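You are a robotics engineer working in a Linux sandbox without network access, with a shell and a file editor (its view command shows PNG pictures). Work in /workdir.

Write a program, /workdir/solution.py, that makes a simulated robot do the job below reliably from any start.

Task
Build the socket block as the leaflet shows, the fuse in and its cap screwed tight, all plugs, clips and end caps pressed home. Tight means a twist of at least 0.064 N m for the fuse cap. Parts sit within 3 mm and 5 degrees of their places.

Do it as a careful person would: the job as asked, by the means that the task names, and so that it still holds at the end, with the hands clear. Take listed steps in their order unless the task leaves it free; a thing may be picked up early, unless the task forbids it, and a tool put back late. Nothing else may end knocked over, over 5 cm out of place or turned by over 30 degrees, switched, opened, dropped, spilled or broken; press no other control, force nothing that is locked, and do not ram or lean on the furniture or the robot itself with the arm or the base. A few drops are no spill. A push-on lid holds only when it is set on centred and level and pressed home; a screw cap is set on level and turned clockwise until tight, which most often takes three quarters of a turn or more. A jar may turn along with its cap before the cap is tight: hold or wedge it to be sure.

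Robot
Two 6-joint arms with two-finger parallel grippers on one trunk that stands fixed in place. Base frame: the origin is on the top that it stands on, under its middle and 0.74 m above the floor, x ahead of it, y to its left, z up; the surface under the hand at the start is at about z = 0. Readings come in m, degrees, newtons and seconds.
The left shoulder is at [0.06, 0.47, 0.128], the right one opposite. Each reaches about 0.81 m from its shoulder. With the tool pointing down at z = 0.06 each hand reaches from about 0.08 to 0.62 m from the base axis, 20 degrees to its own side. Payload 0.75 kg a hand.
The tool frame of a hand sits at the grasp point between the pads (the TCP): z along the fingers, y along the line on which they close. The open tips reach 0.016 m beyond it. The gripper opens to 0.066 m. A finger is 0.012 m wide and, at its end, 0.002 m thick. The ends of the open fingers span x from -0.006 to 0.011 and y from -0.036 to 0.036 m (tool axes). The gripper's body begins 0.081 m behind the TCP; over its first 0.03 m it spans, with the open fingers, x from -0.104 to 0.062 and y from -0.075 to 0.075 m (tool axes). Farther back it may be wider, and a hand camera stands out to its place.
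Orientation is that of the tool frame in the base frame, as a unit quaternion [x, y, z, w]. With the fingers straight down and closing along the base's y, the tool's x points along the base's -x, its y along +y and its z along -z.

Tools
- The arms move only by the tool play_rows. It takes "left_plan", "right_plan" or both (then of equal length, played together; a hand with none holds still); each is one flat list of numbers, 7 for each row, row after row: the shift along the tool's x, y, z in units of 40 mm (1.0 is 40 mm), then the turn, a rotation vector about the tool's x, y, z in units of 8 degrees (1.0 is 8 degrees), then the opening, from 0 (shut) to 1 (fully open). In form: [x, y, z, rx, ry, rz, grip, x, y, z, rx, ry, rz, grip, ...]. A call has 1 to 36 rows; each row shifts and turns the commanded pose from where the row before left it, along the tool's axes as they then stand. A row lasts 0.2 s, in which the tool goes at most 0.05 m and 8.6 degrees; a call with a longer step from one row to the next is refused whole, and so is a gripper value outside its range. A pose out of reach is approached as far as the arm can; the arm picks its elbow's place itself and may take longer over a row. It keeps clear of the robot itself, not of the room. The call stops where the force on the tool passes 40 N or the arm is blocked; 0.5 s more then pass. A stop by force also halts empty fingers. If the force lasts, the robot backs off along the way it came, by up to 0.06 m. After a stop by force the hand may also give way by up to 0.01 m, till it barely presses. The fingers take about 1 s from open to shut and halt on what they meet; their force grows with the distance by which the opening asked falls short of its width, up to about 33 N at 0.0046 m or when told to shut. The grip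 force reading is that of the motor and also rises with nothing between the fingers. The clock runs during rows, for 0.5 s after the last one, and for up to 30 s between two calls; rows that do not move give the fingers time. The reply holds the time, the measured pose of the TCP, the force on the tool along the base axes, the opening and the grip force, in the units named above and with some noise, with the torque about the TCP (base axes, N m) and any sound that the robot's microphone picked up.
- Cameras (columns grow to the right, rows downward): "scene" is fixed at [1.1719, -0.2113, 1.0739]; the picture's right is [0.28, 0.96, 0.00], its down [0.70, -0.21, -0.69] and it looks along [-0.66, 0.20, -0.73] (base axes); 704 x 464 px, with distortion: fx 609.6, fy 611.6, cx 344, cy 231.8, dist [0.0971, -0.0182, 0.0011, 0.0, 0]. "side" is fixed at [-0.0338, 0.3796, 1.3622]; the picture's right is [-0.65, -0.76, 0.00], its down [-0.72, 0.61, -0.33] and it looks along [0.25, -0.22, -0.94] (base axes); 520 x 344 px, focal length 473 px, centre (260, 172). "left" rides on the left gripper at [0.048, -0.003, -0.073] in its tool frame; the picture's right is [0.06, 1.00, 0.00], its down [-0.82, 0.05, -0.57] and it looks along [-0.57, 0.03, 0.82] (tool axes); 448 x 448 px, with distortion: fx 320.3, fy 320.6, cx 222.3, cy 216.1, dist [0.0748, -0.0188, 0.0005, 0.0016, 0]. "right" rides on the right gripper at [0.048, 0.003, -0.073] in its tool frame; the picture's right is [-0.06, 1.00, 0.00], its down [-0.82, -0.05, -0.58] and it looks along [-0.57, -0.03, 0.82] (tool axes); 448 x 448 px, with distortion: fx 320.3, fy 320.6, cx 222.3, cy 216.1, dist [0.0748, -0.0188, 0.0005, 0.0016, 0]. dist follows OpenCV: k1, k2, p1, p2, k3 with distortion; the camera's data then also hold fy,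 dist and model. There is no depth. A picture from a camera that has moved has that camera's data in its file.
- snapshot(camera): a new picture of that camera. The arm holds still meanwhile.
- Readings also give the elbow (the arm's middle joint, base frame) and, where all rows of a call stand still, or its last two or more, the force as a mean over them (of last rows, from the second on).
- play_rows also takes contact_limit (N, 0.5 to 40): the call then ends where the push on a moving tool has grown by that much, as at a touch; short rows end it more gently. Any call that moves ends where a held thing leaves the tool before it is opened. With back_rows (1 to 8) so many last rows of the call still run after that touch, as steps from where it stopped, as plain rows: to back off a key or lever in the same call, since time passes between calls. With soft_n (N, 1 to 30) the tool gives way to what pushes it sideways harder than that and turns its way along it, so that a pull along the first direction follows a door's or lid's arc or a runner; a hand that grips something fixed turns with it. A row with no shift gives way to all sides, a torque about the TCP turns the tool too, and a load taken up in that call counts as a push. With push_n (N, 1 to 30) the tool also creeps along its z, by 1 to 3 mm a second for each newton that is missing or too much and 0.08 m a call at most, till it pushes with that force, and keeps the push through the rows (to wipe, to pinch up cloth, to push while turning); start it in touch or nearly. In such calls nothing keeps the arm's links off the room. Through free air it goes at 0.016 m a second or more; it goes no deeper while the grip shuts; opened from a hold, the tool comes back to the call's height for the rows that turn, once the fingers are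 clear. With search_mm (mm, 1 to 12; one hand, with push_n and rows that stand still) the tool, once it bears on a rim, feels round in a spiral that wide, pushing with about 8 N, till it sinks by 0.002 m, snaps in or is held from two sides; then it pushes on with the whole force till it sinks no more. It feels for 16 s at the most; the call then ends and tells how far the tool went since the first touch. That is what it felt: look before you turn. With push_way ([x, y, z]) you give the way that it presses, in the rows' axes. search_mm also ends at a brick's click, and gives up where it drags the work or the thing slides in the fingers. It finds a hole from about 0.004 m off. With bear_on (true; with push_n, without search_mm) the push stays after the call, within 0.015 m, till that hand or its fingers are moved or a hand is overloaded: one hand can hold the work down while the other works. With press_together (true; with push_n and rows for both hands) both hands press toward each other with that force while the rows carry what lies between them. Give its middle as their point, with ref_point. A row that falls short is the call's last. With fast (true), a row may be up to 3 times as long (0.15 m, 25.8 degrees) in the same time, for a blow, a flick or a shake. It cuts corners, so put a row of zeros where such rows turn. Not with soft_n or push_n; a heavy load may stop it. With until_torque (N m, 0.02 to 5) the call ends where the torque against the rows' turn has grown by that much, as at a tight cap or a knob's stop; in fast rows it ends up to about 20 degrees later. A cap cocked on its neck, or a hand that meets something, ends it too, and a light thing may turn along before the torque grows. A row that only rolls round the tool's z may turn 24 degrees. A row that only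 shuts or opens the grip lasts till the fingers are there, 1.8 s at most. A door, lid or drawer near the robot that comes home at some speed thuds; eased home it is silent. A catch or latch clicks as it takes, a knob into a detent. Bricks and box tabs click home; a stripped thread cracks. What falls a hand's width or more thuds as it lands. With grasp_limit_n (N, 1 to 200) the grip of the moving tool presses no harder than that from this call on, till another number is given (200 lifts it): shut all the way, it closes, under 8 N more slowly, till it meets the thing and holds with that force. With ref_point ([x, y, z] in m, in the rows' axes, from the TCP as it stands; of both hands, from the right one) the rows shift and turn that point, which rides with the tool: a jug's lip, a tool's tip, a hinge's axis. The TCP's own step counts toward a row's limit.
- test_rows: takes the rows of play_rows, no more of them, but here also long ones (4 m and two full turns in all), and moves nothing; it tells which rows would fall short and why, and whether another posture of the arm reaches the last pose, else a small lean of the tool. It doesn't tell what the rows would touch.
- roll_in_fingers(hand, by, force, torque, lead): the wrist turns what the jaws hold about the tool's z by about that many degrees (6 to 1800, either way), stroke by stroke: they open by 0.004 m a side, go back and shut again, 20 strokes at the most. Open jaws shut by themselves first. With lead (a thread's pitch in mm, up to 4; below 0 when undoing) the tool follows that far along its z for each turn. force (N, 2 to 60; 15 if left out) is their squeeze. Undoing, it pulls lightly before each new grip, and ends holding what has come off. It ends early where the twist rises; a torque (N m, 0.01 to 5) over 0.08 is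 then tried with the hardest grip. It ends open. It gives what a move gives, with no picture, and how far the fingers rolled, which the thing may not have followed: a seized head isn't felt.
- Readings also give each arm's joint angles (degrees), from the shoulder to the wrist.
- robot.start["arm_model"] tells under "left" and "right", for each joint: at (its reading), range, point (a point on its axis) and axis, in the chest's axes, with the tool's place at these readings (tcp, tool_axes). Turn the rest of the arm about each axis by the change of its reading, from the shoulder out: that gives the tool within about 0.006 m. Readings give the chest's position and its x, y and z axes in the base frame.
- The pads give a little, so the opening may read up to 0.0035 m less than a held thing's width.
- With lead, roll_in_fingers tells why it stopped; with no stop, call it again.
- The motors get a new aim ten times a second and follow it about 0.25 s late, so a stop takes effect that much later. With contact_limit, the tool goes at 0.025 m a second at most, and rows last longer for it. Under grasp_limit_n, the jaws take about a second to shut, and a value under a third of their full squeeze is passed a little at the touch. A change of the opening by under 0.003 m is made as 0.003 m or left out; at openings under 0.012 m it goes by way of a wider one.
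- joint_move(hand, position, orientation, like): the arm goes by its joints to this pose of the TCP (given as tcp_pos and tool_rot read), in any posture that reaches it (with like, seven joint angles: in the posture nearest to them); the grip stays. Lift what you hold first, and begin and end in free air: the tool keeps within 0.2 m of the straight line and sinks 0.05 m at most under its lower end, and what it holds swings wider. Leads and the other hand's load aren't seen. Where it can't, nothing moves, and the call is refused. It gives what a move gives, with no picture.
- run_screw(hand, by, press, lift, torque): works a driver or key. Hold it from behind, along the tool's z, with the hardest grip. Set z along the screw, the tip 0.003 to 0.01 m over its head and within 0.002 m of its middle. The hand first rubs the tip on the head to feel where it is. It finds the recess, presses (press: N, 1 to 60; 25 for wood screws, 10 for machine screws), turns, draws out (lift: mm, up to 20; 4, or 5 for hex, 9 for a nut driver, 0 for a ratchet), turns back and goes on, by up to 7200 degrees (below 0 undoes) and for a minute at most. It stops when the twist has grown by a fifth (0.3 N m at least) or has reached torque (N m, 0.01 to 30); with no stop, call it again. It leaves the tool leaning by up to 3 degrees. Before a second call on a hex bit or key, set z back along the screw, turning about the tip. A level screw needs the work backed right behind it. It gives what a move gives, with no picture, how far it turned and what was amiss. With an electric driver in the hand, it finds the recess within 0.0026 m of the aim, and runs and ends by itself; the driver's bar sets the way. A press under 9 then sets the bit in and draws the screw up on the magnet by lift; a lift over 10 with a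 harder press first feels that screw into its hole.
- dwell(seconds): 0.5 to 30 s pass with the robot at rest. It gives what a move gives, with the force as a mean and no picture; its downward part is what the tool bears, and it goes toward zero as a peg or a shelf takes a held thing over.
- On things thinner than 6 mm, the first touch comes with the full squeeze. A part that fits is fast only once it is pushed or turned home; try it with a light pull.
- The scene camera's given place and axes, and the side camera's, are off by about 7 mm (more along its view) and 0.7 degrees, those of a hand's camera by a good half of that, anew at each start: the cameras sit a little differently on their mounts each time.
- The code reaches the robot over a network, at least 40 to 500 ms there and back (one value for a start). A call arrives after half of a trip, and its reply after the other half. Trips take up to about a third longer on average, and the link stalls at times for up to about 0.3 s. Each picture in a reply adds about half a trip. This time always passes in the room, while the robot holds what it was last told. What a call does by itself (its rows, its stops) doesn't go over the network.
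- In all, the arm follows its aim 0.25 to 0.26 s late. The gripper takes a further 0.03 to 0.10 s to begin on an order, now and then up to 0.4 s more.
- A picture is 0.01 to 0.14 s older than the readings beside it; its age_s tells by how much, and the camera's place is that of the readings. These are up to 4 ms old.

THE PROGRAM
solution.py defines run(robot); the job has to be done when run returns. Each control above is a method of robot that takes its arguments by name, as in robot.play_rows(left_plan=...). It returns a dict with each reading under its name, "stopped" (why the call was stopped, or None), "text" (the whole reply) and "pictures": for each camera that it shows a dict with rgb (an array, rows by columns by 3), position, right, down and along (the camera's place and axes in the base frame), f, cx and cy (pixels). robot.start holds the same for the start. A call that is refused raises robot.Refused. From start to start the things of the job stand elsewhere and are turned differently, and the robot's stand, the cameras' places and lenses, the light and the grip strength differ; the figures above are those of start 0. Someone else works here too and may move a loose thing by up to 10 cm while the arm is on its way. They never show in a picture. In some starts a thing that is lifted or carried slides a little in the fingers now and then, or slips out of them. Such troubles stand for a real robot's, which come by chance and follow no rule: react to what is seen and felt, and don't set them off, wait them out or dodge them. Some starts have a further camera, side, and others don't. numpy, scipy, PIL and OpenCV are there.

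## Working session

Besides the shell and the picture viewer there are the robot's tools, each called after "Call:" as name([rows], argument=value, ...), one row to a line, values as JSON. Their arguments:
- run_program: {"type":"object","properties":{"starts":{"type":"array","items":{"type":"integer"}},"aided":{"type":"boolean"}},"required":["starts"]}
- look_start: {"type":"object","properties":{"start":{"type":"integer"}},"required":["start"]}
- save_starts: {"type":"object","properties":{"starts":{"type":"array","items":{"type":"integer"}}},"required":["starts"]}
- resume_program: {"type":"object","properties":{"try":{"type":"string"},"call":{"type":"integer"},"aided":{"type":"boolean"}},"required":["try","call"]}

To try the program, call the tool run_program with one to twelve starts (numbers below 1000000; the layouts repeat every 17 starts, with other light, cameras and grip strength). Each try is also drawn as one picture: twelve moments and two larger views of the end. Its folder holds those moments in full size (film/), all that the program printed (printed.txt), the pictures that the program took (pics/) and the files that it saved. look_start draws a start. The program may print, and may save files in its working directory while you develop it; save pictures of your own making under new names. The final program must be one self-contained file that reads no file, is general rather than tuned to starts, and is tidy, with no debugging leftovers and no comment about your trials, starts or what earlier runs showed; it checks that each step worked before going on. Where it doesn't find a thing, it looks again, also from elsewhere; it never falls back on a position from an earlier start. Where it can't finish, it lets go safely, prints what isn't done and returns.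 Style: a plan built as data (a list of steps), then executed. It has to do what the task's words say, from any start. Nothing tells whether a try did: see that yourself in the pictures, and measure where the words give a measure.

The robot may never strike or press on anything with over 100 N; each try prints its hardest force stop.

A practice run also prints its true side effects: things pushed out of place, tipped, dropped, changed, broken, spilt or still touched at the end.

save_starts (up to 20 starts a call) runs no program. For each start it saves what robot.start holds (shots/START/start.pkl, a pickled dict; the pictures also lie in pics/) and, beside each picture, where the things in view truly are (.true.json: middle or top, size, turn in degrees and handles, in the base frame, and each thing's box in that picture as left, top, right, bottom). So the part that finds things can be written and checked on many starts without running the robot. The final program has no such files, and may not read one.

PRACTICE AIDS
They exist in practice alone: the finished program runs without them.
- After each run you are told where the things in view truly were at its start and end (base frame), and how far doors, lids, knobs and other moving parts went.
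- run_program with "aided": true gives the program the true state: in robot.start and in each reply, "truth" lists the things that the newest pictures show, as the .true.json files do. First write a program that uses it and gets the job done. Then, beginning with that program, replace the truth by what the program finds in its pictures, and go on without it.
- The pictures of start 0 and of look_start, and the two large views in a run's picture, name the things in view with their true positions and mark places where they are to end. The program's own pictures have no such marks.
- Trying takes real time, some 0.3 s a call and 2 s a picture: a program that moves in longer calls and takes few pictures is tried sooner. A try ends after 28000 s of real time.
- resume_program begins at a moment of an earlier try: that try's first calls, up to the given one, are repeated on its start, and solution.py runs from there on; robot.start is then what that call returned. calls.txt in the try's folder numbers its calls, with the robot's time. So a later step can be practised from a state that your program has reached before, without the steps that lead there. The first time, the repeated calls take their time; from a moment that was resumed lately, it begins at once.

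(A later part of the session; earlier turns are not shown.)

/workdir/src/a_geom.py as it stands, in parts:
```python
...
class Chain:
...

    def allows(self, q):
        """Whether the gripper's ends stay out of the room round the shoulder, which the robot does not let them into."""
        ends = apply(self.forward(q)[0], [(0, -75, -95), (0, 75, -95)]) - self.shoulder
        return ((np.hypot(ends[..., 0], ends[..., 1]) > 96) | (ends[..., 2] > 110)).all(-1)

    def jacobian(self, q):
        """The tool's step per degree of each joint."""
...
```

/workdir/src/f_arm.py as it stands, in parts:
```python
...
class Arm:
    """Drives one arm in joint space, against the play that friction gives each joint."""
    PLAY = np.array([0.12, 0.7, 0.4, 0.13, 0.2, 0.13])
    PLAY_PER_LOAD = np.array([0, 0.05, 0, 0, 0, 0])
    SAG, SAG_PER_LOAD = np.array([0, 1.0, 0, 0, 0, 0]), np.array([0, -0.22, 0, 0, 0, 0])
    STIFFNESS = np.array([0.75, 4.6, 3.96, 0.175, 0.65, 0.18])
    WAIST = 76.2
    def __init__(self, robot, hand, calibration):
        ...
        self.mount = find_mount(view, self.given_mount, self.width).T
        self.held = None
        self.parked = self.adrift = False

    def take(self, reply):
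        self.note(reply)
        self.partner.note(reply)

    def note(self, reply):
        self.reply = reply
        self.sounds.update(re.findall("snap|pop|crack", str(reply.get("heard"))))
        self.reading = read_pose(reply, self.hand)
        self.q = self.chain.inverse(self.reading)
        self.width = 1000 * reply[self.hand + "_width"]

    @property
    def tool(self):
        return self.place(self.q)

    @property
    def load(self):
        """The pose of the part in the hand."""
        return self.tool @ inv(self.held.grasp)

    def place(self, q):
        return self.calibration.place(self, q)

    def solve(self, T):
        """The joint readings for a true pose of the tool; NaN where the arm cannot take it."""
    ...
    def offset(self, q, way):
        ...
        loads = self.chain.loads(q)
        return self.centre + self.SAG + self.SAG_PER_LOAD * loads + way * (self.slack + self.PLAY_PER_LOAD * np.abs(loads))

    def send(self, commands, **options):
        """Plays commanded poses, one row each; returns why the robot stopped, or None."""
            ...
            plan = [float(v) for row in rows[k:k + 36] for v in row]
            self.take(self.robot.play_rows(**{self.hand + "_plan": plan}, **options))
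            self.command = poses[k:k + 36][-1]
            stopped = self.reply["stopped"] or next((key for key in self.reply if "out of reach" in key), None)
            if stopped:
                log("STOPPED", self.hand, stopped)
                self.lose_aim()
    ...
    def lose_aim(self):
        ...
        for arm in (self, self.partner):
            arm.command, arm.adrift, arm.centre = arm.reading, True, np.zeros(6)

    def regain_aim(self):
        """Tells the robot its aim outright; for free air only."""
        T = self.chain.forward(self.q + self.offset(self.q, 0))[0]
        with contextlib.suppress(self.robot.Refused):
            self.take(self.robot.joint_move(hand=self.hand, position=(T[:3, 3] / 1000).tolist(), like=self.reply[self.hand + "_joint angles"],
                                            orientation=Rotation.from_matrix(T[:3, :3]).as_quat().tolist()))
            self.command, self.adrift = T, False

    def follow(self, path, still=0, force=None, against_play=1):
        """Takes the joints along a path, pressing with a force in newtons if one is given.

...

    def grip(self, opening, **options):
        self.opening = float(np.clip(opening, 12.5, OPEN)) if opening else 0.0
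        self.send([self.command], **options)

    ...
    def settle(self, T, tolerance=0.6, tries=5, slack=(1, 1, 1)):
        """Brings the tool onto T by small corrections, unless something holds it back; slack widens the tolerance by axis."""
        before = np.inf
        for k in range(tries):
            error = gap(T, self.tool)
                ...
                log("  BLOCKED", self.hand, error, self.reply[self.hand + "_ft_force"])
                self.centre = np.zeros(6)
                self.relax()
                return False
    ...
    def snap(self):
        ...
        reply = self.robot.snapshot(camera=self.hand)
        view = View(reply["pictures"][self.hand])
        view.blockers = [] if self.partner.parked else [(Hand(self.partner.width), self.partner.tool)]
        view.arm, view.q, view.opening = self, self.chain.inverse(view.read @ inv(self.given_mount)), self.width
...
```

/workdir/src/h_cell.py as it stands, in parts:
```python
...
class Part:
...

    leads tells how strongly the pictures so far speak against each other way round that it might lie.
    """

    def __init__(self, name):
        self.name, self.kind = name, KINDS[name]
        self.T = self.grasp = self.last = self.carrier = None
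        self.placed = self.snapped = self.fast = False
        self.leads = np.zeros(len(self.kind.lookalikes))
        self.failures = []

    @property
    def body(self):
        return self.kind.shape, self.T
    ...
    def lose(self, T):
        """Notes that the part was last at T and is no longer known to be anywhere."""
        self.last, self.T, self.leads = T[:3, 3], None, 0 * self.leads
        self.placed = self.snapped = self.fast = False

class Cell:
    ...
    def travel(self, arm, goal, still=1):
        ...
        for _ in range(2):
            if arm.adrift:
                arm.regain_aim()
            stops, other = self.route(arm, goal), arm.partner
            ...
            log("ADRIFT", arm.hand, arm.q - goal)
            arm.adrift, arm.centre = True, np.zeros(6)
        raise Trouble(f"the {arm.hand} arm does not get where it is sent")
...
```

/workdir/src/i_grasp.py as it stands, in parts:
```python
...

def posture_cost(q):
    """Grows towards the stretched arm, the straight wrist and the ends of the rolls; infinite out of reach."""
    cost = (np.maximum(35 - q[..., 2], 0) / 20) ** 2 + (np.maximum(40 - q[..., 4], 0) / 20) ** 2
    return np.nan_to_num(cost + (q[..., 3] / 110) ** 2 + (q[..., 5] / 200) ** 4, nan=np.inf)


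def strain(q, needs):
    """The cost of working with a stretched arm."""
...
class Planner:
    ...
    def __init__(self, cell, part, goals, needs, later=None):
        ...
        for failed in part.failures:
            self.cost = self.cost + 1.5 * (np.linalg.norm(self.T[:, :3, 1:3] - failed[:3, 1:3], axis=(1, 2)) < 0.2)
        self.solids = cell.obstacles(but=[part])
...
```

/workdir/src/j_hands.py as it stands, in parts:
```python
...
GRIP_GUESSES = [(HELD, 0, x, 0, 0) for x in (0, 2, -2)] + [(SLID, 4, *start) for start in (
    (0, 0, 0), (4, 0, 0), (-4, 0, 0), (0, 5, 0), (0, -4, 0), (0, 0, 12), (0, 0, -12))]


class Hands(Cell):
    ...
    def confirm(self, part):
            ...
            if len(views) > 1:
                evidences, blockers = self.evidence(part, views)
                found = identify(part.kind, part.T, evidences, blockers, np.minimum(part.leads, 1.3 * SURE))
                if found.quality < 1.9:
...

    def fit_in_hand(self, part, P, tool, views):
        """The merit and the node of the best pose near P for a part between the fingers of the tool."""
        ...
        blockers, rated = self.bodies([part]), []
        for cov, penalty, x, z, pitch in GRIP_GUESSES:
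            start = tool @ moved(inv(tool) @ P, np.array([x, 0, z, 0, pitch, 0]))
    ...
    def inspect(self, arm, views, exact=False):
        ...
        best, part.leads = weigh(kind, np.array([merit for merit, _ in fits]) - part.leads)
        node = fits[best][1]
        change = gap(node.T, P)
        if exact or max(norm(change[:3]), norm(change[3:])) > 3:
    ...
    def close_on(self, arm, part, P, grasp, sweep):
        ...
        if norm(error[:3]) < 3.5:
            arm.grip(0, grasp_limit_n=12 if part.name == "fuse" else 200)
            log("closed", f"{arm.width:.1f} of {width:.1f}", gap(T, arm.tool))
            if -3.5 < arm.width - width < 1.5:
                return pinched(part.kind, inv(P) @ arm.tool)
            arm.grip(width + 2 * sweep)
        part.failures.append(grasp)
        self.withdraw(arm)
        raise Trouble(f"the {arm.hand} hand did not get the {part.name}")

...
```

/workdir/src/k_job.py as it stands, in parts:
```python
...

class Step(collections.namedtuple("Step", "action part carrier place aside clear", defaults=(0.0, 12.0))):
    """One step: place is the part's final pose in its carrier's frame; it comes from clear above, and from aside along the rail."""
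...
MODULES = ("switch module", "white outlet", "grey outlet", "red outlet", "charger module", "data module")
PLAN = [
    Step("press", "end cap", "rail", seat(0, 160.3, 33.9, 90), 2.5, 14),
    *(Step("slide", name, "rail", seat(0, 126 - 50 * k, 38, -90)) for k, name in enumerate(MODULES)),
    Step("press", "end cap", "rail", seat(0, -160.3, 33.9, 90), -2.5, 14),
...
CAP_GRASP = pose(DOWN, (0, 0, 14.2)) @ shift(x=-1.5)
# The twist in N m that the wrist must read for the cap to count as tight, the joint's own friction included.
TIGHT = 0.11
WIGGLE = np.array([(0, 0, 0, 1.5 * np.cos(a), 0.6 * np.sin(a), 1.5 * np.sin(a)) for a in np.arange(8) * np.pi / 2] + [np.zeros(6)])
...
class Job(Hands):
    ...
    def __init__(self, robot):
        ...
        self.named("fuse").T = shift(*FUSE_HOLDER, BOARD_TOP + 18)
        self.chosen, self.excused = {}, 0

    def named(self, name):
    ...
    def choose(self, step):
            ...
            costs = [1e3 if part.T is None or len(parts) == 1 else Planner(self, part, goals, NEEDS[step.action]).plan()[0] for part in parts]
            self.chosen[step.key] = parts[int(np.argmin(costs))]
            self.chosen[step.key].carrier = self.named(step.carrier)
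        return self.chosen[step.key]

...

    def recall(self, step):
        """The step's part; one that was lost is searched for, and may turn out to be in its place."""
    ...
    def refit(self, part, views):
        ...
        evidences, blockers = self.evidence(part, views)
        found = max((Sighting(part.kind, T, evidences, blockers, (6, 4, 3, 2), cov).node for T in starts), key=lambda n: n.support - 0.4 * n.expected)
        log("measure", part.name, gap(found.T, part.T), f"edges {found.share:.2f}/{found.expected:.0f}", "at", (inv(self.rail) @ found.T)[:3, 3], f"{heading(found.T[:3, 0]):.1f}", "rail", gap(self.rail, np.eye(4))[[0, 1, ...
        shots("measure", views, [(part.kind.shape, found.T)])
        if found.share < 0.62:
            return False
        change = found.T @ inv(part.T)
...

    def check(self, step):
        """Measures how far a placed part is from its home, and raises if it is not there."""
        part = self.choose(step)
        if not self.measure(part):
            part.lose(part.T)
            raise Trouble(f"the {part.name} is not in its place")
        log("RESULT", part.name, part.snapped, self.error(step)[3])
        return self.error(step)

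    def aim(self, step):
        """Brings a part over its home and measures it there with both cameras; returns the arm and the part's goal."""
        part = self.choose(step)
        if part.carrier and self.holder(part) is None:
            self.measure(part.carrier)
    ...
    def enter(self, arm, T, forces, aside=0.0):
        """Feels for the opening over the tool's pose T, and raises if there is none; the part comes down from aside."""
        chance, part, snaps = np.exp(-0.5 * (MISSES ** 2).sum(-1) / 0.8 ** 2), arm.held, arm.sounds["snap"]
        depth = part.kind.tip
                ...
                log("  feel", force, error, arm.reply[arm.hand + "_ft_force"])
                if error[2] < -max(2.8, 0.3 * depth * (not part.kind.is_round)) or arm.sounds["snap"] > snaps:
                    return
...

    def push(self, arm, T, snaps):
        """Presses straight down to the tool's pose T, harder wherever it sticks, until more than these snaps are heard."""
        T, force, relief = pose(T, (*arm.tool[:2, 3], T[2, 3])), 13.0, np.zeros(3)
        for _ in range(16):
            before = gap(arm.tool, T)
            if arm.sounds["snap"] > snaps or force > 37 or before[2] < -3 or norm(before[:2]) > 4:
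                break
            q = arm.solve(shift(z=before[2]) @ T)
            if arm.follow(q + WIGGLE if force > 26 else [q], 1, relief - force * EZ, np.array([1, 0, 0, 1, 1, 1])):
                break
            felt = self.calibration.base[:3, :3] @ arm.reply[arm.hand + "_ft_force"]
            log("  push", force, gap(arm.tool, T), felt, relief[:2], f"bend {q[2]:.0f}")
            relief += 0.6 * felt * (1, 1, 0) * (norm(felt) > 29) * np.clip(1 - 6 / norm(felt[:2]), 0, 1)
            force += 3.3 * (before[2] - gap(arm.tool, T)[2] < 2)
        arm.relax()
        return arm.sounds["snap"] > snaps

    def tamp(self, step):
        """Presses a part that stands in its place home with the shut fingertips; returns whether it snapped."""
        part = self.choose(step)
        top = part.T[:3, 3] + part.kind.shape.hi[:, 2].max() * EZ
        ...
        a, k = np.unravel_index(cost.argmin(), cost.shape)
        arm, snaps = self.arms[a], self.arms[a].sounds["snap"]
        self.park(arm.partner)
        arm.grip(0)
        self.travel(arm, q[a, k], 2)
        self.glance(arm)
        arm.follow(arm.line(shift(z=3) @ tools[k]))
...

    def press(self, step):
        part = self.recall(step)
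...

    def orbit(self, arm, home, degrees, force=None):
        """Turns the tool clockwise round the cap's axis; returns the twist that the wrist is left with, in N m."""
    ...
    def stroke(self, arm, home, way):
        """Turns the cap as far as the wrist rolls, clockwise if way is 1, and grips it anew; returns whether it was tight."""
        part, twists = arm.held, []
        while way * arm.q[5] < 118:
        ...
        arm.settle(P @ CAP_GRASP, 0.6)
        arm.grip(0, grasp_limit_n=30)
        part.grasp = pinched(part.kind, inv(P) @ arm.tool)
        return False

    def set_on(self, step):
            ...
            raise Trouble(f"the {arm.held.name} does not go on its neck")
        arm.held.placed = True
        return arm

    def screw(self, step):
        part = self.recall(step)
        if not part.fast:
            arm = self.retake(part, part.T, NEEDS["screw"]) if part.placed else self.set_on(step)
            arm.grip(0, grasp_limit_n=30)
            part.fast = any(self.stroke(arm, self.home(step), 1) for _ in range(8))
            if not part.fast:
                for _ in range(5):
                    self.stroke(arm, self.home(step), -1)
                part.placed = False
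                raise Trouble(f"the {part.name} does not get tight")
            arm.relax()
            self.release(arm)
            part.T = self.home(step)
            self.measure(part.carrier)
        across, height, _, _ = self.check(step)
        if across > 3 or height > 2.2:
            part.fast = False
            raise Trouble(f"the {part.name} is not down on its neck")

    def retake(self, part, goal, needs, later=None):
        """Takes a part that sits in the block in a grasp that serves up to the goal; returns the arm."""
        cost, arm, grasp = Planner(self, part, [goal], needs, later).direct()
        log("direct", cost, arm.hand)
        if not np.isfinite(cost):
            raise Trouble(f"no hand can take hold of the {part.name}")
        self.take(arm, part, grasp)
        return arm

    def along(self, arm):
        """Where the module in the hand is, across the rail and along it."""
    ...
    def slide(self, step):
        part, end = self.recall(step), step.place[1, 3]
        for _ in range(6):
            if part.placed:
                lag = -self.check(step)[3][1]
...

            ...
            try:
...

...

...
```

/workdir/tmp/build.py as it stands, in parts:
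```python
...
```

```bash
cd /workdir; cat > tmp/e30.py <<'E'
exec(open('/workdir/tmp/ed.py').read())
# keep-out
span('''    def allows(self, q):''','''    def jacobian''','''    def allows(self, q):
        """Whether the gripper's body stays out of the room round the shoulder, which the robot does not let it into."""
        ends = apply(self.forward(q)[0], list(itertools.product((-104, 0, 62), (-75, 0, 75), (-95,)))) - self.shoulder
        return ((np.hypot(ends[..., 0], ends[..., 1]) > 92) | (ends[..., 2] > 110)).all(-1)

''')
span('''def posture_cost(q):''','''def strain''','''def posture_cost(q):
    """Grows towards the stretched and the folded arm, the straight wrist and the ends of the rolls; infinite out of reach."""
    cost = (np.maximum(35 - q[..., 2], 0) / 20) ** 2 + (np.maximum(q[..., 2] - 128, 0) / 8) ** 2 + (np.maximum(40 - q[..., 4], 0) / 20) ** 2
    return np.nan_to_num(cost + (q[..., 3] / 110) ** 2 + (q[..., 5] / 200) ** 4, nan=np.inf)


''')
rep('self.cost = self.cost + 1.5 * (np.linalg','self.cost = self.cost + 3 * (np.linalg')
# servo
span('''    PLAY = np.array([0.12''','''    STIFFNESS''','''    PLAY = np.array([0.14, 0.52, 0.44, 0.13, 0.21, 0.19])
    PLAY_PER_LOAD = np.array([0, 0.08, 0, 0, 0, 0])
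    SAG_PER_LOAD = np.array([0, -0.19, -0.1, -0.6, -0.5, 0])
''')
rep('''        self.held = None
        self.parked = self.adrift = False
''','''        self.held, self.parked = None, False
        self.calls = np.inf
''')
rep('self.centre + self.SAG + self.SAG_PER_LOAD','self.centre + self.SAG_PER_LOAD')
rep('''    def take(self, reply):
        self.note(reply)
        self.partner.note(reply)

    def note(self, reply):
        self.reply = reply
        self.sounds.update(re.findall("snap|pop|crack", str(reply.get("heard"))))
''','''    def take(self, reply):
        """Takes in the reply to a move; returns why the robot stopped, or None."""
        for arm in (self, self.partner):
            arm.hear(reply)
            arm.note(reply)
        stopped = reply["stopped"] or next((key for key in reply if "out of reach" in key), None)
        if stopped:
            log("STOPPED", self.hand, stopped)
            self.lose_aim()
        self.check_hold("left the tool" in str(stopped))
        self.partner.check_hold()
        return stopped

    def hear(self, reply):
        self.sounds.update(re.findall("snap|pop", str(reply.get("heard"))))

    @property
    def snaps(self):
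        """How many more parts have been heard to snap in than to pop out."""
        return self.sounds["snap"] - self.sounds["pop"]

    def note(self, reply):
        self.reply = reply
''')
span('''            self.take(self.robot.play_rows(''','''            if stopped:
                return stopped''','''            reply = self.robot.play_rows(**{self.hand + "_plan": plan}, **options)
            self.command, self.calls = poses[k:k + 36][-1], self.calls + 1
            stopped = self.take(reply)
''')
rep('arm.command, arm.adrift, arm.centre = arm.reading, True, np.zeros(6)','arm.command, arm.calls, arm.centre = arm.reading, np.inf, np.zeros(6)')
span('''    def regain_aim(self):''','''    def follow(''','''    def regain_aim(self):
        """Tells the robot its aim outright, as the errors of relative rows add up over the calls; for free air only."""
        T = self.chain.forward(self.q + self.offset(self.q, 0) - self.centre)[0]
        with contextlib.suppress(self.robot.Refused):
            reply = self.robot.joint_move(hand=self.hand, position=(T[:3, 3] / 1000).tolist(), like=self.reply[self.hand + "_joint angles"],
                                          orientation=Rotation.from_matrix(T[:3, :3]).as_quat().tolist())
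            self.command, self.calls, self.centre = T, 0, np.zeros(6)
            self.take(reply)

''')
rep('''    def grip(self, opening''','''    def bear_down(self, path, force):
        """Presses hard; the shoulder, which has the most friction, is led ahead so that it gives way together with the elbow."""
        return self.follow(np.add(path, (0, 0.45, 0, 0, 0, 0)), 1, force, np.array([1, 0, 0, 1, 1, 1]))

    def grip(self, opening''')
rep('''        before = np.inf
        for k in range(tries):''','''        before, last, centre = np.inf, None, self.centre
        for k in range(tries):''')
rep('''                self.centre = np.zeros(6)
                self.relax()''','''                self.centre = centre
                self.relax()''')
rep('''        view = View(reply["pictures"][self.hand])
        view.blockers''','''        self.hear(reply)
        self.partner.hear(reply)
        view = View(reply["pictures"][self.hand])
        view.blockers''')
rep('''            if arm.adrift:
                arm.regain_aim()''','''            if arm.calls > 10:
                arm.regain_aim()''')
rep('arm.adrift, arm.centre = True, np.zeros(6)','arm.calls = np.inf')
# parts
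rep('''    leads tells how strongly the pictures so far speak against each other way round that it might lie.
''','''    leads tells how strongly the pictures so far speak against each other way round that it might lie.
    It is placed once it is in its slot, and fast once it is home there.
''')
rep('''        self.T = self.grasp = self.last = self.carrier = None
        self.placed = self.snapped = self.fast = False
        self.leads = np.zeros(len(self.kind.lookalikes))
        self.failures = []''','''        self.T = self.grasp = self.last = self.carrier = self.place = None
        self.placed = self.fast = False
        self.leads = np.zeros(len(self.kind.lookalikes))
        self.failures, self.tamps = [], 0''')
rep('''0 * self.leads
        self.placed = self.snapped = self.fast = False''','''0 * self.leads
        self.placed = self.fast = False''')
# hands
rep('''    (0, 0, 0), (4, 0, 0), (-4, 0, 0), (0, 5, 0), (0, -4, 0), (0, 0, 12), (0, 0, -12))]
''','''    (0, 0, 0), (4, 0, 0), (-4, 0, 0), (0, 5, 0), (0, -4, 0), (0, 0, 12), (0, 0, -12))]
SWIVELS = [shift(PAD_MIDDLE, 0, 10) @ turn(EY, pitch) @ shift(-PAD_MIDDLE, 0, -10) for pitch in (-80, -60, -40, -25, 25, 40, 60, 80)]
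''')
rep('def fit_in_hand(self, part, P, tool, views):','def fit_in_hand(self, part, P, tool, views, guesses=GRIP_GUESSES):')
rep('for cov, penalty, x, z, pitch in GRIP_GUESSES:','for cov, penalty, x, z, pitch in guesses:')
rep('''        node = fits[best][1]
        change''','''        fits = [fits[best]]
        if fits[0][1].share < 0.58:
            fits += [self.fit_in_hand(part, tool @ S @ inv(tool) @ fits[0][1].T, tool, views, GRIP_GUESSES[3:8]) for S in SWIVELS]
        node = max(fits, key=lambda pair: pair[0])[1]
        change''')
rep('''            arm.grip(0, grasp_limit_n=12 if part.name == "fuse" else 200)''','''            arm.grip(0)''')
rep('''                return pinched(part.kind, inv(P) @ arm.tool)
            arm.grip(width + 2 * sweep)
''','''                return pinched(part.kind, inv(P) @ arm.tool)
            if part.T is not None and arm.width < 0.75 * width:
                part.lose(P)
            arm.grip(width + 2 * sweep)
''')
rep('''        arm.grip(0, grasp_limit_n=30)
        part.grasp = pinched(part.kind, inv(P) @ arm.tool)
        return False''','''        arm.grip(0)
        part.grasp = pinched(part.kind, inv(P) @ arm.tool)
        return False''')
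rep('''    def grip(self, opening, **options):
        self.opening = float(np.clip(opening, 12.5, OPEN)) if opening else 0.0
        self.send([self.command], **options)''','''    def grip(self, opening):
        self.opening = float(np.clip(opening, 12.5, OPEN)) if opening else 0.0
        self.send([self.command])''')
rep('def send(self, commands, **options):','def send(self, commands):')
rep('plan}, **options)','plan})')
# job
span('''class Step(''','''    @property
    def key''','''class Step(collections.namedtuple("Step", "action part carrier place aside clear", defaults=(None, None, 0.0, 12.0))):
    """One step: place is the part's final pose in its carrier's frame; it comes from clear above, and from aside along the rail."""

''')
rep('''PLAN = [
''','''PLAN = [
    Step("find", "kit"),
''')
rep('seat(0, 126 - 50 * k, 38, -90)','seat(0, 125 - 50 * k, 38, -90)')
rep('''# The twist in N m that the wrist must read for the cap to count as tight, the joint's own friction included.
TIGHT = 0.11''','''# The twist in N m that the wrist must read for the cap to count as tight, the joint's own friction included.
TIGHT = 0.135''')
rep('''        self.chosen, self.excused = {}, 0
''','''        self.chosen, self.pops, self.unheard = {}, 0, 0
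''')
rep('''            self.chosen[step.key] = parts[int(np.argmin(costs))]
            self.chosen[step.key].carrier = self.named(step.carrier)
''','''            part = self.chosen[step.key] = parts[int(np.argmin(costs))]
            part.carrier, part.place = self.named(step.carrier), step.place
''')
span('''    def recall(self, step):''','''        evidences, blockers = self.evidence(part, views)
        found = max''','''    def is_in(self, step, P):
        """Whether the tip of the step's part is in its slot with the part at this pose."""
        kind = KINDS[step.part]
        tip, home = (0, 0, -kind.half[2] - kind.tip * (not kind.is_round)), nearest(kind, self.home(step), P)
        error = apply(P, tip) - apply(home, tip)
        return norm(error[:2]) < 5.5 - 2 * kind.is_round and -4 < error[2] < 0.72 * kind.tip and norm(gap(P, home)[3:]) < 25

    def recall(self, step):
        """The step's part; one that was lost is searched for, and may turn out to be in its place."""
        part = self.choose(step)
        if part.T is None and self.holder(part) is None:
            self.observe(part)
            _, height, turned, error = self.error(step)
            if part.kind.stands:
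                part.placed = abs(error[0]) < 3.5 and abs(height) < 3 and turned < 8 and MOUTH < part.T[1, 3] < 135
            else:
                part.placed = self.is_in(step, part.T)
        return part

    def refit(self, part, views):
        """Fits a part that sits in the block to pictures; returns whether they show it."""
        if part.kind.stands:
            y = (part.place if part.fast else inv(self.rail) @ part.T)[1, 3]
            cov, starts = ON_TRACK, [self.rail @ shift(y=y + dy) @ TRACK for dy in ((0, -1.5, 1.5) if part.fast else (0, -3.5, 3.5, -7, 7))]
        else:
            cov, starts = IN_SEAT, [shift(0, y, z) @ part.T for y, z in ((0, 0), (0, 4), (0, -4), (3, 0), (-3, 0))]
''')
rep('''        found = max((Sighting(part.kind, T, evidences, blockers, (6, 4, 3, 2), cov).node for T in starts), key=lambda n: n.support - 0.4 * n.expected)
''','''        found = max((Sighting(part.kind, T, evidences, blockers, (6, 4, 3, 2), cov).node for T in starts),
                    key=lambda node: node.support - node.expected * (0.4 + 0.008 * norm(gap(node.T, starts[0])[:3])))
''')
rep('''        if found.share < 0.62:
            return False''','''        if found.share < 0.62 or part.fast and norm(gap(found.T, starts[0])[:2]) > 4:
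            return False''')
span('''    def check(self, step):''','''    def aim(''','''    def check(self, step):
        """Measures how far a placed part is from its home; raises if it is neither seen there nor known to be fast."""
        part = self.choose(step)
        if not self.measure(part) and not part.fast:
            part.lose(part.T)
            raise Trouble(f"the {part.name} is not in its place")
        log("RESULT", part.name, part.fast, self.error(step)[3])
        return self.error(step)

    def find(self, _):
        self.find_loose()

''')
rep('''.sum(-1) / 0.8 ** 2), arm.held, arm.sounds["snap"]''','''.sum(-1) / 0.8 ** 2), arm.held, arm.snaps''')
rep('''part.kind.is_round)) or arm.sounds["snap"] > snaps:''','''part.kind.is_round)) or arm.snaps > snaps:''')
span('''    def push(self''','''    def tamp(''','''    def push(self, arm, T, snaps):
        """Presses straight down to the tool's pose T, harder wherever it sticks, until more than these snaps are heard."""
        T, force, relief = pose(T, (*arm.tool[:2, 3], T[2, 3])), 10.0, np.zeros(3)
        for _ in range(18):
            before = gap(arm.tool, T)
            drift = before[:3] * (1, 1, 0)
            if arm.snaps > snaps or force > 34 or before[2] < -3 or norm(drift) > 3.2:
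                break
            q = arm.solve(shift(z=before[2]) @ T)
            back = -3 * unit(drift) * max(norm(drift) - 0.5, 0)
            if arm.bear_down(q + WIGGLE if force > 23 else [q], back + relief - force * EZ):
                break
            felt = self.calibration.base[:3, :3] @ arm.reply[arm.hand + "_ft_force"]
            log("  push", round(force), gap(arm.tool, T), felt, relief[:2], f"bend {q[2]:.0f}")
            relief += 0.6 * felt * (1, 1, 0) * (norm(felt) > 29) * np.clip(1 - 6 / norm(felt[:2]), 0, 1)
            force += 3.3 * (before[2] - gap(arm.tool, T)[2] < 2)
        arm.relax()
        return arm.snaps > snaps

''')
rep('arm, snaps = self.arms[a], self.arms[a].sounds["snap"]','arm, snaps = self.arms[a], self.arms[a].snaps')
span('''    def press(self, step):''','''    def orbit(''','''    def leave(self, step, arm):
        """Lets go of a part in its slot, where a pull would lift the light rail; raises if the pictures show it outside."""
        part = arm.held
        if not part.fast:
            self.inspect(arm, [self.glance(a) for a in (arm, arm.partner) if not a.parked], exact=True)
            log("seen", gap(arm.load, nearest(part.kind, self.home(step), arm.load)))
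            if not self.is_in(step, arm.load):
                raise Trouble(f"the {part.name} does not go in")
        part.placed, part.tamps = True, 0
        self.release(arm)

    def press(self, step):
        part = self.recall(step)
        if not part.placed:
            arm, goal = self.aim(step)
            snaps = arm.snaps
            self.enter(arm, goal @ part.grasp, (0, 2, 4, 7, 10, 13), step.aside)
            part.fast = self.push(arm, goal @ part.grasp, snaps)
            log("pressed", part.name, part.fast, gap(arm.load, goal))
            self.leave(step, arm)
        while part.placed:
            across, height, _, _ = self.check(step)
            if part.carrier and across > 2 and self.measure(part.carrier):
                height = self.check(step)[1]
            if part.fast and height < 2.2 + min(part.tamps, 2):
                return
            if part.tamps >= 4 or not (part.fast or self.is_in(step, part.T)):
                part.placed = part.fast
                break
            part.tamps += 1
            part.fast |= self.tamp(step) or self.error(step)[1] < 1.2
        raise Trouble(f"the {part.name} does not go home")

    def drop(self, step):
        part = self.recall(step)
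        if not part.placed:
            arm, goal = self.aim(step)
            T = goal @ part.grasp
            self.enter(arm, T, (0, 1, 2, 3, 3, 3))
            for force in (1, 2, 3, 4):
                if gap(arm.tool, T)[2] > 2:
                    arm.follow(arm.line(T, 4), force=-force * EZ)
                    log("  sink", force, gap(arm.tool, T))
            part.fast = gap(arm.tool, T)[2] < 2.5
            self.leave(step, arm)
            part.T = goal
        self.measure(part.carrier)
        across, height, _, _ = self.check(step)
        if not part.fast and (across > 2.5 or height > 3):
            part.placed = False
            raise Trouble(f"the {part.name} is not down in its holder")

''')
span('''        part, twists = arm.held, []''','''        arm.relax()
        P = shift(z=np.clip''','''        part, taut = arm.held, [False]
        while way * arm.q[5] < 135 + 25 * taut[-1]:
            twist = self.orbit(arm, home, way * (6 if taut[-1] else 20), -2 * EZ)
            log("  twist", round(twist, 2), gap(arm.load, home)[:3])
            taut.append(way > 0 and twist > TIGHT)
            if sum(taut[-4:]) >= 3:
                return True
''')
span('''    def screw(self, step):''','''    def retake(''','''    def screw(self, step):
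        part = self.recall(step)
        if not part.fast:
            if part.placed:
                self.check(step)
            arm = self.retake(part, part.T, NEEDS["screw"]) if part.placed else self.set_on(step)
            try:
                part.fast = any(self.stroke(arm, self.home(step), 1) for _ in range(8))
            except Slip:
                part.T, part.placed = shift(z=1) @ self.home(step), True
                raise
            if not part.fast:
                self.unscrew(step, arm)
            arm.relax()
            self.release(arm)
            part.T = self.home(step)
            self.measure(part.carrier)
        across, height, _, _ = self.check(step)
        if across > 3 or height > 2.2:
            part.fast = False
            raise Trouble(f"the {part.name} is not down on its neck")

    def unscrew(self, step, arm):
        """Frees a cap that does not get tight, so that it can be set on anew."""
        for _ in range(5):
            self.stroke(arm, self.home(step), -1)
        arm.held.placed = False
        raise Trouble(f"the {arm.held.name} does not get tight")

''')
rep('part, end = self.recall(step), step.place[1, 3]','part, end = self.recall(step), step.place[1, 3] + 1')
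rep('''                lag = -self.check(step)[3][1]
                if lag < 1.7:
                    return''','''                lag = 1 - self.check(step)[3][1]
                if lag < 1.7:
                    part.fast = True
                    return''')
span('''    def perform(self, step):''',None,'''    def perform(self, step):
        """Tries a step until it is done; returns what stands in its way if it cannot be."""
        failures, trouble = 0, None
        for _ in range(20):
            try:
                if trouble:
                    self.recover()
                for arm in self.arms:
                    if arm.held is not None and failures in (3, 5):
                        self.set_aside(arm)
                getattr(self, step.action)(step)
                return None
            except Exception as caught:
                log("TROUBLE", repr(caught), "" if isinstance(caught, Trouble) else __import__("traceback").format_exc())
                trouble = caught
                failures += not isinstance(caught, Slip)
            if failures == 8:
                break
        return trouble

    def mend(self, done):
        """Presses parts home again if one was heard to pop out and not to snap back, the likeliest first."""
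        arm, pressed = self.arms[0], [step for step in done[::-1] if step.action == "press"]
        popped, self.pops = arm.sounds["pop"] > self.pops, arm.sounds["pop"]
        for step in sorted(pressed, key=lambda s: s.part != "end cap") if popped else ():
            if arm.snaps + self.unheard < len(pressed):
                log("MEND", step.part, dict(arm.sounds))
                part = self.choose(step)
                part.fast, part.tamps = False, 0
                trouble = self.perform(step)
                if trouble:
                    return trouble
        self.unheard = len(pressed) - arm.snaps
        return None

    def clear(self):
        """Leaves what the hands hold on the table, and takes them away from the block."""
        for action, arm in itertools.product((self.recover, self.set_aside, self.park), self.arms):
            with contextlib.suppress(Exception):
                if action == self.recover:
                    action()
                elif action == self.park or arm.held is not None:
                    action(arm)


def run(robot):
    job = Job(robot)
    for k, step in enumerate(PLAN):
        log("=== step", k - 1, step.part, "t", job.arms[0].reply["time"])
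        trouble = job.perform(step) or job.mend(PLAN[:k + 1])
        log("saved", save(job, f"s{k - 1}"), dict(job.arms[0].sounds))
        if trouble:
            log("FAILED", step.part, trouble)
            job.clear()
            print(f"Stopped because {trouble}. Not done:", ", ".join(f"{left.action} {left.part}" for left in PLAN[k:]))
            return
    job.clear()
    print("The socket block is built.")
''')
E
python3 tmp/e30.py && grep -n "snapped\|adrift\|excused\|grasp_limit" src/*.py
```

```text
src/k_job.py:212:        """Presses a part that stands in its place home with the shut fingertips; returns whether it snapped."""
src/k_job.py:232:        snapped = self.push(arm, ends[k], snaps)
src/k_job.py:235:        return snapped
```

```bash
cd /workdir; cat > tmp/e31.py <<'E'
exec(open('/workdir/tmp/ed.py').read())
import re
for f in glob.glob('/workdir/src/*.py'):
    s=open(f).read(); open(f,'w').write(re.sub(r'\btamps\b','retries',s))
rep('self.failures, self.retries = [], 0','self.failures, self.retries, self.turned = [], 0, 0')
span('''        part, taut = arm.held, [False]''','''        arm.relax()
        P = shift(z=np.clip''','''        part, taut = arm.held, [False]
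        while way * arm.q[5] < 135 + 25 * taut[-1]:
            degrees = way * (6 if taut[-1] else 20)
            twist = self.orbit(arm, home, degrees, -2 * EZ)
            log("  twist", round(twist, 2), gap(arm.load, home)[:3])
            part.turned += degrees
            taut.append(way > 0 and twist > TIGHT)
            if sum(taut[-4:]) >= 3:
                return True
''')
rep('''        arm.held.placed = True
        return arm
''','''        arm.held.placed, arm.held.turned = True, 0
        return arm
''')
span('''    def screw(self, step):''','''    def retake(''','''    def screw(self, step):
        part = self.recall(step)
        if part.placed:
            self.check(step)
        arm = self.retake(part, part.T, NEEDS["screw"]) if part.placed else self.set_on(step)
        try:
            tight = any(self.stroke(arm, self.home(step), 1) for _ in range(8))
        except Slip:
            part.T, part.placed = shift(z=1) @ self.home(step), True
            raise
        if not tight or part.turned < 270:
            for _ in range(2 if tight else 5):
                self.stroke(arm, self.home(step), -1)
            part.placed = False
            raise Trouble(f"the {part.name} does not take its thread")
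        arm.relax()
        self.release(arm)
        part.T, part.fast, part.retries = self.home(step), True, part.retries + 1
        self.measure(part.carrier)
        across, height, _, _ = self.check(step)
        if max(across - 0.8, height) > 1.2 + part.retries:
            raise Trouble(f"the {part.name} is not down on its neck")

''')
span('''    def clear(self):''','''def run(robot)''','''    def clear(self):
        """Leaves what the hands hold on the table, and takes them away from the block."""
        with contextlib.suppress(Exception):
            self.recover()
        for arm in self.arms:
            if arm.held is not None:
                with contextlib.suppress(Exception):
                    self.set_aside(arm)
        for arm in self.arms:
            with contextlib.suppress(Exception):
                self.park(arm)


''')
sub('tmp/dev.py',('''def take(self,reply):
    _take(self,reply)
    if reply.get('heard'): log('HEARD',reply['heard'])
    TRACE.append(dict(call=CALLS[0],hand=self.hand,q=self.q,''','''_hear=Arm.hear
def hear(self,reply):
    _hear(self,reply)
    if reply.get('heard') and self.index==0: log('HEARD',reply['heard'])
Arm.hear=hear
def take(self,reply):
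  try: return _take(self,reply)
  finally:
    TRACE.append(dict(call=CALLS[0],hand=self.hand,q=self.q,other=self.partner.q,centre=self.centre,slack=self.slack,'''),
("    log('saved',name)","    return name"))
open('/workdir/tmp/x_b.py','w').write('run=guarded(run)\n')
E
python3 tmp/e31.py && python3 tmp/build.py dev.py x_b.py && cat tmp/lib.py && cat tmp/data.py | head -20; export OMP_NUM_THREADS=1; sed -i 's/for st in PLAN:/for st in PLAN[1:]:/' tmp/p1.py; (python3 tmp/p1.py 0 1 2 3 4 5 6 7 8 > tmp/p1a.txt 2>&1 &  python3 tmp/p1.py 9 10 11 12 13 14 15 16 > tmp/p1b.txt 2>&1; wait); cat tmp/p1a.txt tmp/p1b.txt
```

```text
import glob,pickle,json,time,sys,os
for f in sorted(glob.glob('/workdir/src/*.py')): exec(compile(open(f).read(),f,'exec'))
np.set_printoptions(precision=2,suppress=True,linewidth=170)
def draw(view,traces,scale=2,gamma=0.8,crop=None):
    im=(255*(np.clip(view.image,0,255)/255)**gamma).astype(np.uint8)[:,:,::-1]
    im=cv2.resize(im,None,fx=scale,fy=scale,interpolation=cv2.INTER_CUBIC)
    for t in traces:
        for p,o,s in zip(t.pixels,t.offset,t.strength):
            c=(0,255,0) if s>0 and abs(o)<0.8 else (0,255,255) if s>0 and abs(o)<2 else (0,0,255)
            q=(p+0.5)*scale-0.5
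            cv2.circle(im,(int(round(q[0]*8)),int(round(q[1]*8))),8 if scale>=2 else 5,c,-1,cv2.LINE_AA,3)
    if crop is not None:
        c,r=crop; im=cv2.getRectSubPix(im,(int(2*r*scale),int(2*r*scale)),(float(c[0]*scale),float(c[1]*scale)))
    return im
def mont(ims,nc,name='tmp/a.png',labels=None):
    ims=[np.ascontiguousarray(i) for i in ims]
    if labels is not None:
        for i,s in zip(ims,labels): cv2.putText(i,str(s),(4,16),0,0.5,(255,0,255),2)
    while len(ims)%nc: ims.append(ims[0]*0)
    cv2.imwrite('/workdir/'+name,np.vstack([np.hstack(ims[i:i+nc]) for i in range(0,len(ims),nc)]))
class Counted:
    """makes Shape.count repeatable for finite differences"""
    def __init__(s,build): s.build=build; s.counts=None
    def __call__(s,P,fresh=False):
        orig=Shape.count
        if fresh or s.counts is None:
            s.counts=[]
            def c(self,l): n=orig(self,l); s.counts.append(n); return n
        else:
            it=iter(s.counts)
            def c(self,l): return next(it)
        Shape.count=c
        try: return s.build(P)
        finally: Shape.count=orig
def bundle(build,P,sig,terms,spans=(5,3,2),blockers=lambda v:(),verbose=True):
    """build(P)->{name:shape}; terms: (view,camnode,shape name,body node). Optimises P and the nodes."""
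    B=Counted(build); names=[k for k in P if sig.get(k,sig['*'])>0]; P0=dict(P); P=dict(P)
    nodes=list({id(n):n for t in terms for n in (t[1],t[3]) if n.info is not None}.values())
    m=len(names); slot={id(n):np.arange(m+6*i,m+6*i+6) for i,n in enumerate(nodes)}; N=m+6*len(nodes)
    byview={}
    for t in terms: byview.setdefault(id(t[0]),[]).append(t)
    for span in spans:
        S=B(P,True); D={k:B({**P,k:P[k]+0.05}) for k in names}
        dep={n:[k for k in names if not(np.array_equal(D[k][n].p,S[n].p) and np.array_equal(D[k][n].radius,S[n].radius))] for n in S}
        data=[]
        for view,cam,n,body in terms:
            tr=Trace(view,cam.T,S[n],body.T,[(S[t[2]],t[3].T) for t in byview[id(view)] if t[3] is not body or t[2]!=n]+list(blockers(view))).search(span)
            if not len(tr.index): data.append(None); continue
            miss,Jb,Jc=tr.equations(cam.T,body.T); eye=apply(inv(body.T),cam.T[:3,3]); gl=Jb[:,:3]@body.T[:3,:3]
            Js=[((D[k][n].facing(eye)[0][tr.index]-tr.local)*gl).sum(1)/0.05 for k in dep[n]]
            Js=[np.where(abs(j)>30,0,j) for j in Js]
            J=[np.array(Js).T.reshape(len(miss),-1)]; idx=[np.array([names.index(k) for k in dep[n]],int)]
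            for nd,JJ in ((body,Jb),(cam,Jc)):
                if id(nd) in slot: J.append(JJ); idx.append(slot[id(nd)])
            data.append((tr,miss,np.hstack(J),np.concatenate(idx)))
        x=np.zeros(N)
        for sc in (0.7,0.4,0.3,0.3):
            H=np.zeros((N,N)); b=np.zeros(N)
            for i,k in enumerate(names): w=1/sig.get(k,sig['*'])**2; H[i,i]+=w; b[i]+=w*(P0[k]-P[k])
            for nd in nodes: s=slot[id(nd)]; H[np.ix_(s,s)]+=nd.info; b[s]+=nd.info@gap(nd.prior,nd.T)
            for d in data:
                if d is None: continue
                tr,miss,J,idx=d; r=miss+J@x[idx]; w=tr.weight*tr.strength/(1+(r/(sc*span))**2)**2
                H[np.ix_(idx,idx)]+=(J.T*w)@J; b[idx]-=J.T@(w*miss)
            x=np.linalg.solve(H,b)
        for i,k in enumerate(names): P[k]+=x[i]
        for nd in nodes: nd.T=moved(nd.T,x[slot[id(nd)]])
        if verbose: print('span',span,'share',round(sum(d[0].support() for d in data if d)/sum(d[0].weight.sum() for d in data if d),3),flush=True)
    sd=np.sqrt(np.diag(np.linalg.inv(H)))
    if verbose: print(' '.join(f'{k}={P[k]:.2f}'+(f'(±{sd[i]:.1f})' if sd[i]>0.25 else '') for i,k in enumerate(names)))
    return P,[d[0] if d else None for d in data]
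def tool_read(r,h): return pose(Rotation.from_quat(r[h+'_tool_rot']).as_matrix(),1000*np.array(r[h+'_tcp_pos']))
def use(n): exec(open(f'/workdir/tmp/{n}.py').read().split('\nif __name__')[0],globals())
exec(open('/workdir/tmp/lib.py').read()); exec(open('/workdir/tmp/truth.py').read())
def survey(s):
    d=pickle.load(open(f'/workdir/runs/01{0 if s<6 else 1}_start{s}/survey.pkl','rb')); views=[]
    for x in d['views']:
        v=View(x['pic']); v.mask_fingers(d['mounts'][HANDS.index(x['hand'])],x['width']); v.pose=x['pose']; v.hand=x['hand']; views.append(v)
    return d,views
def ortho(views,xs,ys,z):
    G=np.stack(np.meshgrid(xs,ys,indexing='ij'),-1); G=np.concatenate([G,np.full(G.shape[:2]+(1,),z)],-1).astype(float)
    out=np.zeros(G.shape); best=np.zeros(G.shape[:2])
    for v in views:
        px,d=v.project(G); w=v.shows(px)*(d>50)*unit(v.pose[:3,3]-G)[...,2]; m=w>best; out[m]=v.sample(px)[m]; best=np.maximum(best,w)
    return np.ascontiguousarray(out.astype(np.uint8)[:,:,::-1])
0 11s endc=11:L_R>! swim=3:R!15 whio=4:L_R! greo=1:R! redo=4:L_R! cham=1:R! datm=4:L_R! endc=15:L_L>! fusf=10:R>! fusc=8:R>! clic=8:R>! clic=14:R_L>! outt=3:L! plut=9:L_R>! phoc=11:L>!b43 purs=0:R! pins=0:R! teas=12:R_L>! whis=0:R!
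1 10s endc=11:L_R>! swim=3:R!15 whio=4:L_R! greo=1:R! redo=5:L_R! cham=4:R_R! datm=4:L_R! endc=16:L>_L>! fusf=10:R>! fusc=4:R_L! clic=13:R_R>! clic=33:R_L>! outt=16:L_R>! plut=9:L_R>! phoc=11:L_R>!b46 purs=0:R! pins=0:R! teas=16:R>>! whis=0:R!
2 10s endc=12:L_R>! swim=4:L_R! whio=4:L_R! greo=1:R! redo=1:R! cham=1:R! datm=4:L_R! endc=11:L>! fusf=10:R>! fusc=7:R>! clic=11:R>! clic=17:R_L>! outt=7:L_R>! plut=9:L_R>! phoc=11:L>!b43 purs=0:R! pins=0:R! teas=14:R>>! whis=0:R!
3 9s endc=11:L_R>! swim=4:R!15 whio=4:L_R! greo=2:R! redo=4:L_R! cham=1:R! datm=4:L_R! endc=11:L>! fusf=10:R>! fusc=4:R_L! clic=15:R_R>! clic=16:R_L>! outt=0:L! plut=8:L_R>! phoc=9:L_R>! purs=0:R! pins=0:R! teas=11:R_L>! whis=0:R!
4 11s endc=11:L_R>! swim=1:R! whio=4:L_R! greo=1:R! redo=5:L_R! cham=1:R! datm=4:L_R! endc=15:L_L>! fusf=10:R>! fusc=10:R>! clic=8:R>! clic=19:R>>! outt=7:L_R>! plut=12:L>!b43 phoc=9:L>! purs=0:R! pins=0:R! teas=14:R>>! whis=0:R!
5 10s endc=11:L_R>! swim=3:R!15 whio=4:L_R! greo=1:R! redo=5:L_R! cham=1:R! datm=4:L_R! endc=15:L>! fusf=10:R>! fusc=7:R>! clic=12:R>! clic=15:R_L>! outt=8:L_R>! plut=11:L_R>! phoc=9:L_R>!b48 purs=0:R! pins=0:R! teas=11:R_L>! whis=0:R!
6 11s endc=12:L_R>! swim=5:L_R! whio=4:L_R! greo=3:R!15 redo=4:L_R! cham=1:R! datm=4:L_R! endc=12:L>! fusf=10:R>! fusc=7:R>! clic=9:R>! clic=20:R>!b45 outt=7:L_R>! plut=10:L_R>! phoc=28:L_R>! purs=8:R!15 pins=2:R!b49 teas=12:R_L>! whis=0:R!
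7 9s endc=0:L! swim=2:R! whio=4:L_R! greo=1:R! redo=6:L_R! cham=1:R! datm=4:L_R! endc=10:L>! fusf=10:R>! fusc=9:R>! clic=9:R>! clic=13:R_L>! outt=7:L_R>! plut=11:L>>! phoc=4:L>! purs=0:R! pins=0:R! teas=0:R! whis=0:R!
8 11s endc=11:L_R>! swim=2:R! whio=5:L_R! greo=1:R! redo=5:L_R! cham=1:R! datm=4:L_R! endc=8:L>! fusf=10:R>! fusc=8:R>! clic=9:R>! clic=14:R_L>! outt=9:L_R>! plut=9:L>!b45 phoc=5:L>! purs=0:R! pins=0:R! teas=12:R>>! whis=0:R!
9 12s endc=11:L_R>! swim=3:R!15 whio=4:L_R! greo=1:R! redo=4:L_R! cham=1:R! datm=4:L_R! endc=10:L>! fusf=10:R>! fusc=8:R>! clic=8:R>! clic=17:R>>! outt=9:L_R>! plut=9:L_R>! phoc=9:L_R>! purs=0:R! pins=0:R! teas=12:R_L>! whis=0:R!
10 9s endc=0:L! swim=5:R_R! whio=4:L_R! greo=2:R! redo=4:L_R! cham=1:R! datm=4:L_R! endc=10:L>! fusf=10:R>! fusc=4:R_L! clic=9:R>! clic=13:R_L>! outt=8:L_R>! plut=9:L_R>! phoc=9:L_R>!b49 purs=0:R! pins=0:R! teas=13:R_L>! whis=0:R!
11 10s endc=0:L! swim=1:R! whio=4:L_R! greo=1:R! redo=4:L_R! cham=1:R! datm=4:L_R! endc=10:L>! fusf=10:R>! fusc=4:R_L! clic=13:R_R>! clic=16:R_L>! outt=9:L_R>! plut=9:L_R>! phoc=13:L>>! purs=0:R! pins=0:R! teas=13:R>>! whis=0:R!
12 9s endc=11:L_R>! swim=6:R_R! whio=4:L_R! greo=1:R! redo=4:L_R! cham=1:R! datm=4:L_R! endc=9:L>! fusf=10:R>! fusc=10:R>! clic=9:R>! clic=14:R_L>! outt=10:L_R>! plut=9:L_R>! phoc=10:L_R>!b48 purs=0:R! pins=0:R! teas=14:R>>! whis=0:R!
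13 9s endc=11:L_R>! swim=5:L_R! whio=4:L_R! greo=3:R!15 redo=4:L_R! cham=1:R! datm=4:L_R! endc=12:L>! fusf=10:R>! fusc=4:R_L! clic=10:R>! clic=18:R_R>!b44 outt=10:L_R>! plut=10:L_R>! phoc=8:L_R>! purs=8:R!15 pins=2:R!b49 teas=14:R_L>! whis=0:R!
14 10s endc=12:L_R>! swim=3:R!15 whio=4:L_R! greo=1:R! redo=4:L_R! cham=1:R! datm=4:L_R! endc=11:L>! fusf=10:R>! fusc=4:R_L! clic=8:R>! clic=13:R_L>! outt=12:L_R>! plut=9:L_R>! phoc=9:L_R>! purs=0:R! pins=0:R! teas=14:R>>! whis=0:R!
15 10s endc=11:L_R>! swim=3:R!15 whio=4:L_R! greo=1:R! redo=5:L_R! cham=1:R! datm=4:L_R! endc=11:L>! fusf=10:R>! fusc=4:R_L! clic=9:R>! clic=14:R_L>! outt=0:L! plut=9:L_R>! phoc=26:L>!b42 purs=0:R! pins=0:R! teas=14:R>>! whis=0:R!
16 10s endc=13:L>>! swim=4:R!15 whio=4:L_R! greo=1:R! redo=4:L_R! cham=1:R! datm=4:L_R! endc=9:L>! fusf=10:R>! fusc=9:R>! clic=8:R>! clic=15:R_L>! outt=16:L_R>! plut=0:L! phoc=9:L_R>! purs=0:R! pins=0:R! teas=20:R>_L>! whis=0:R!
```

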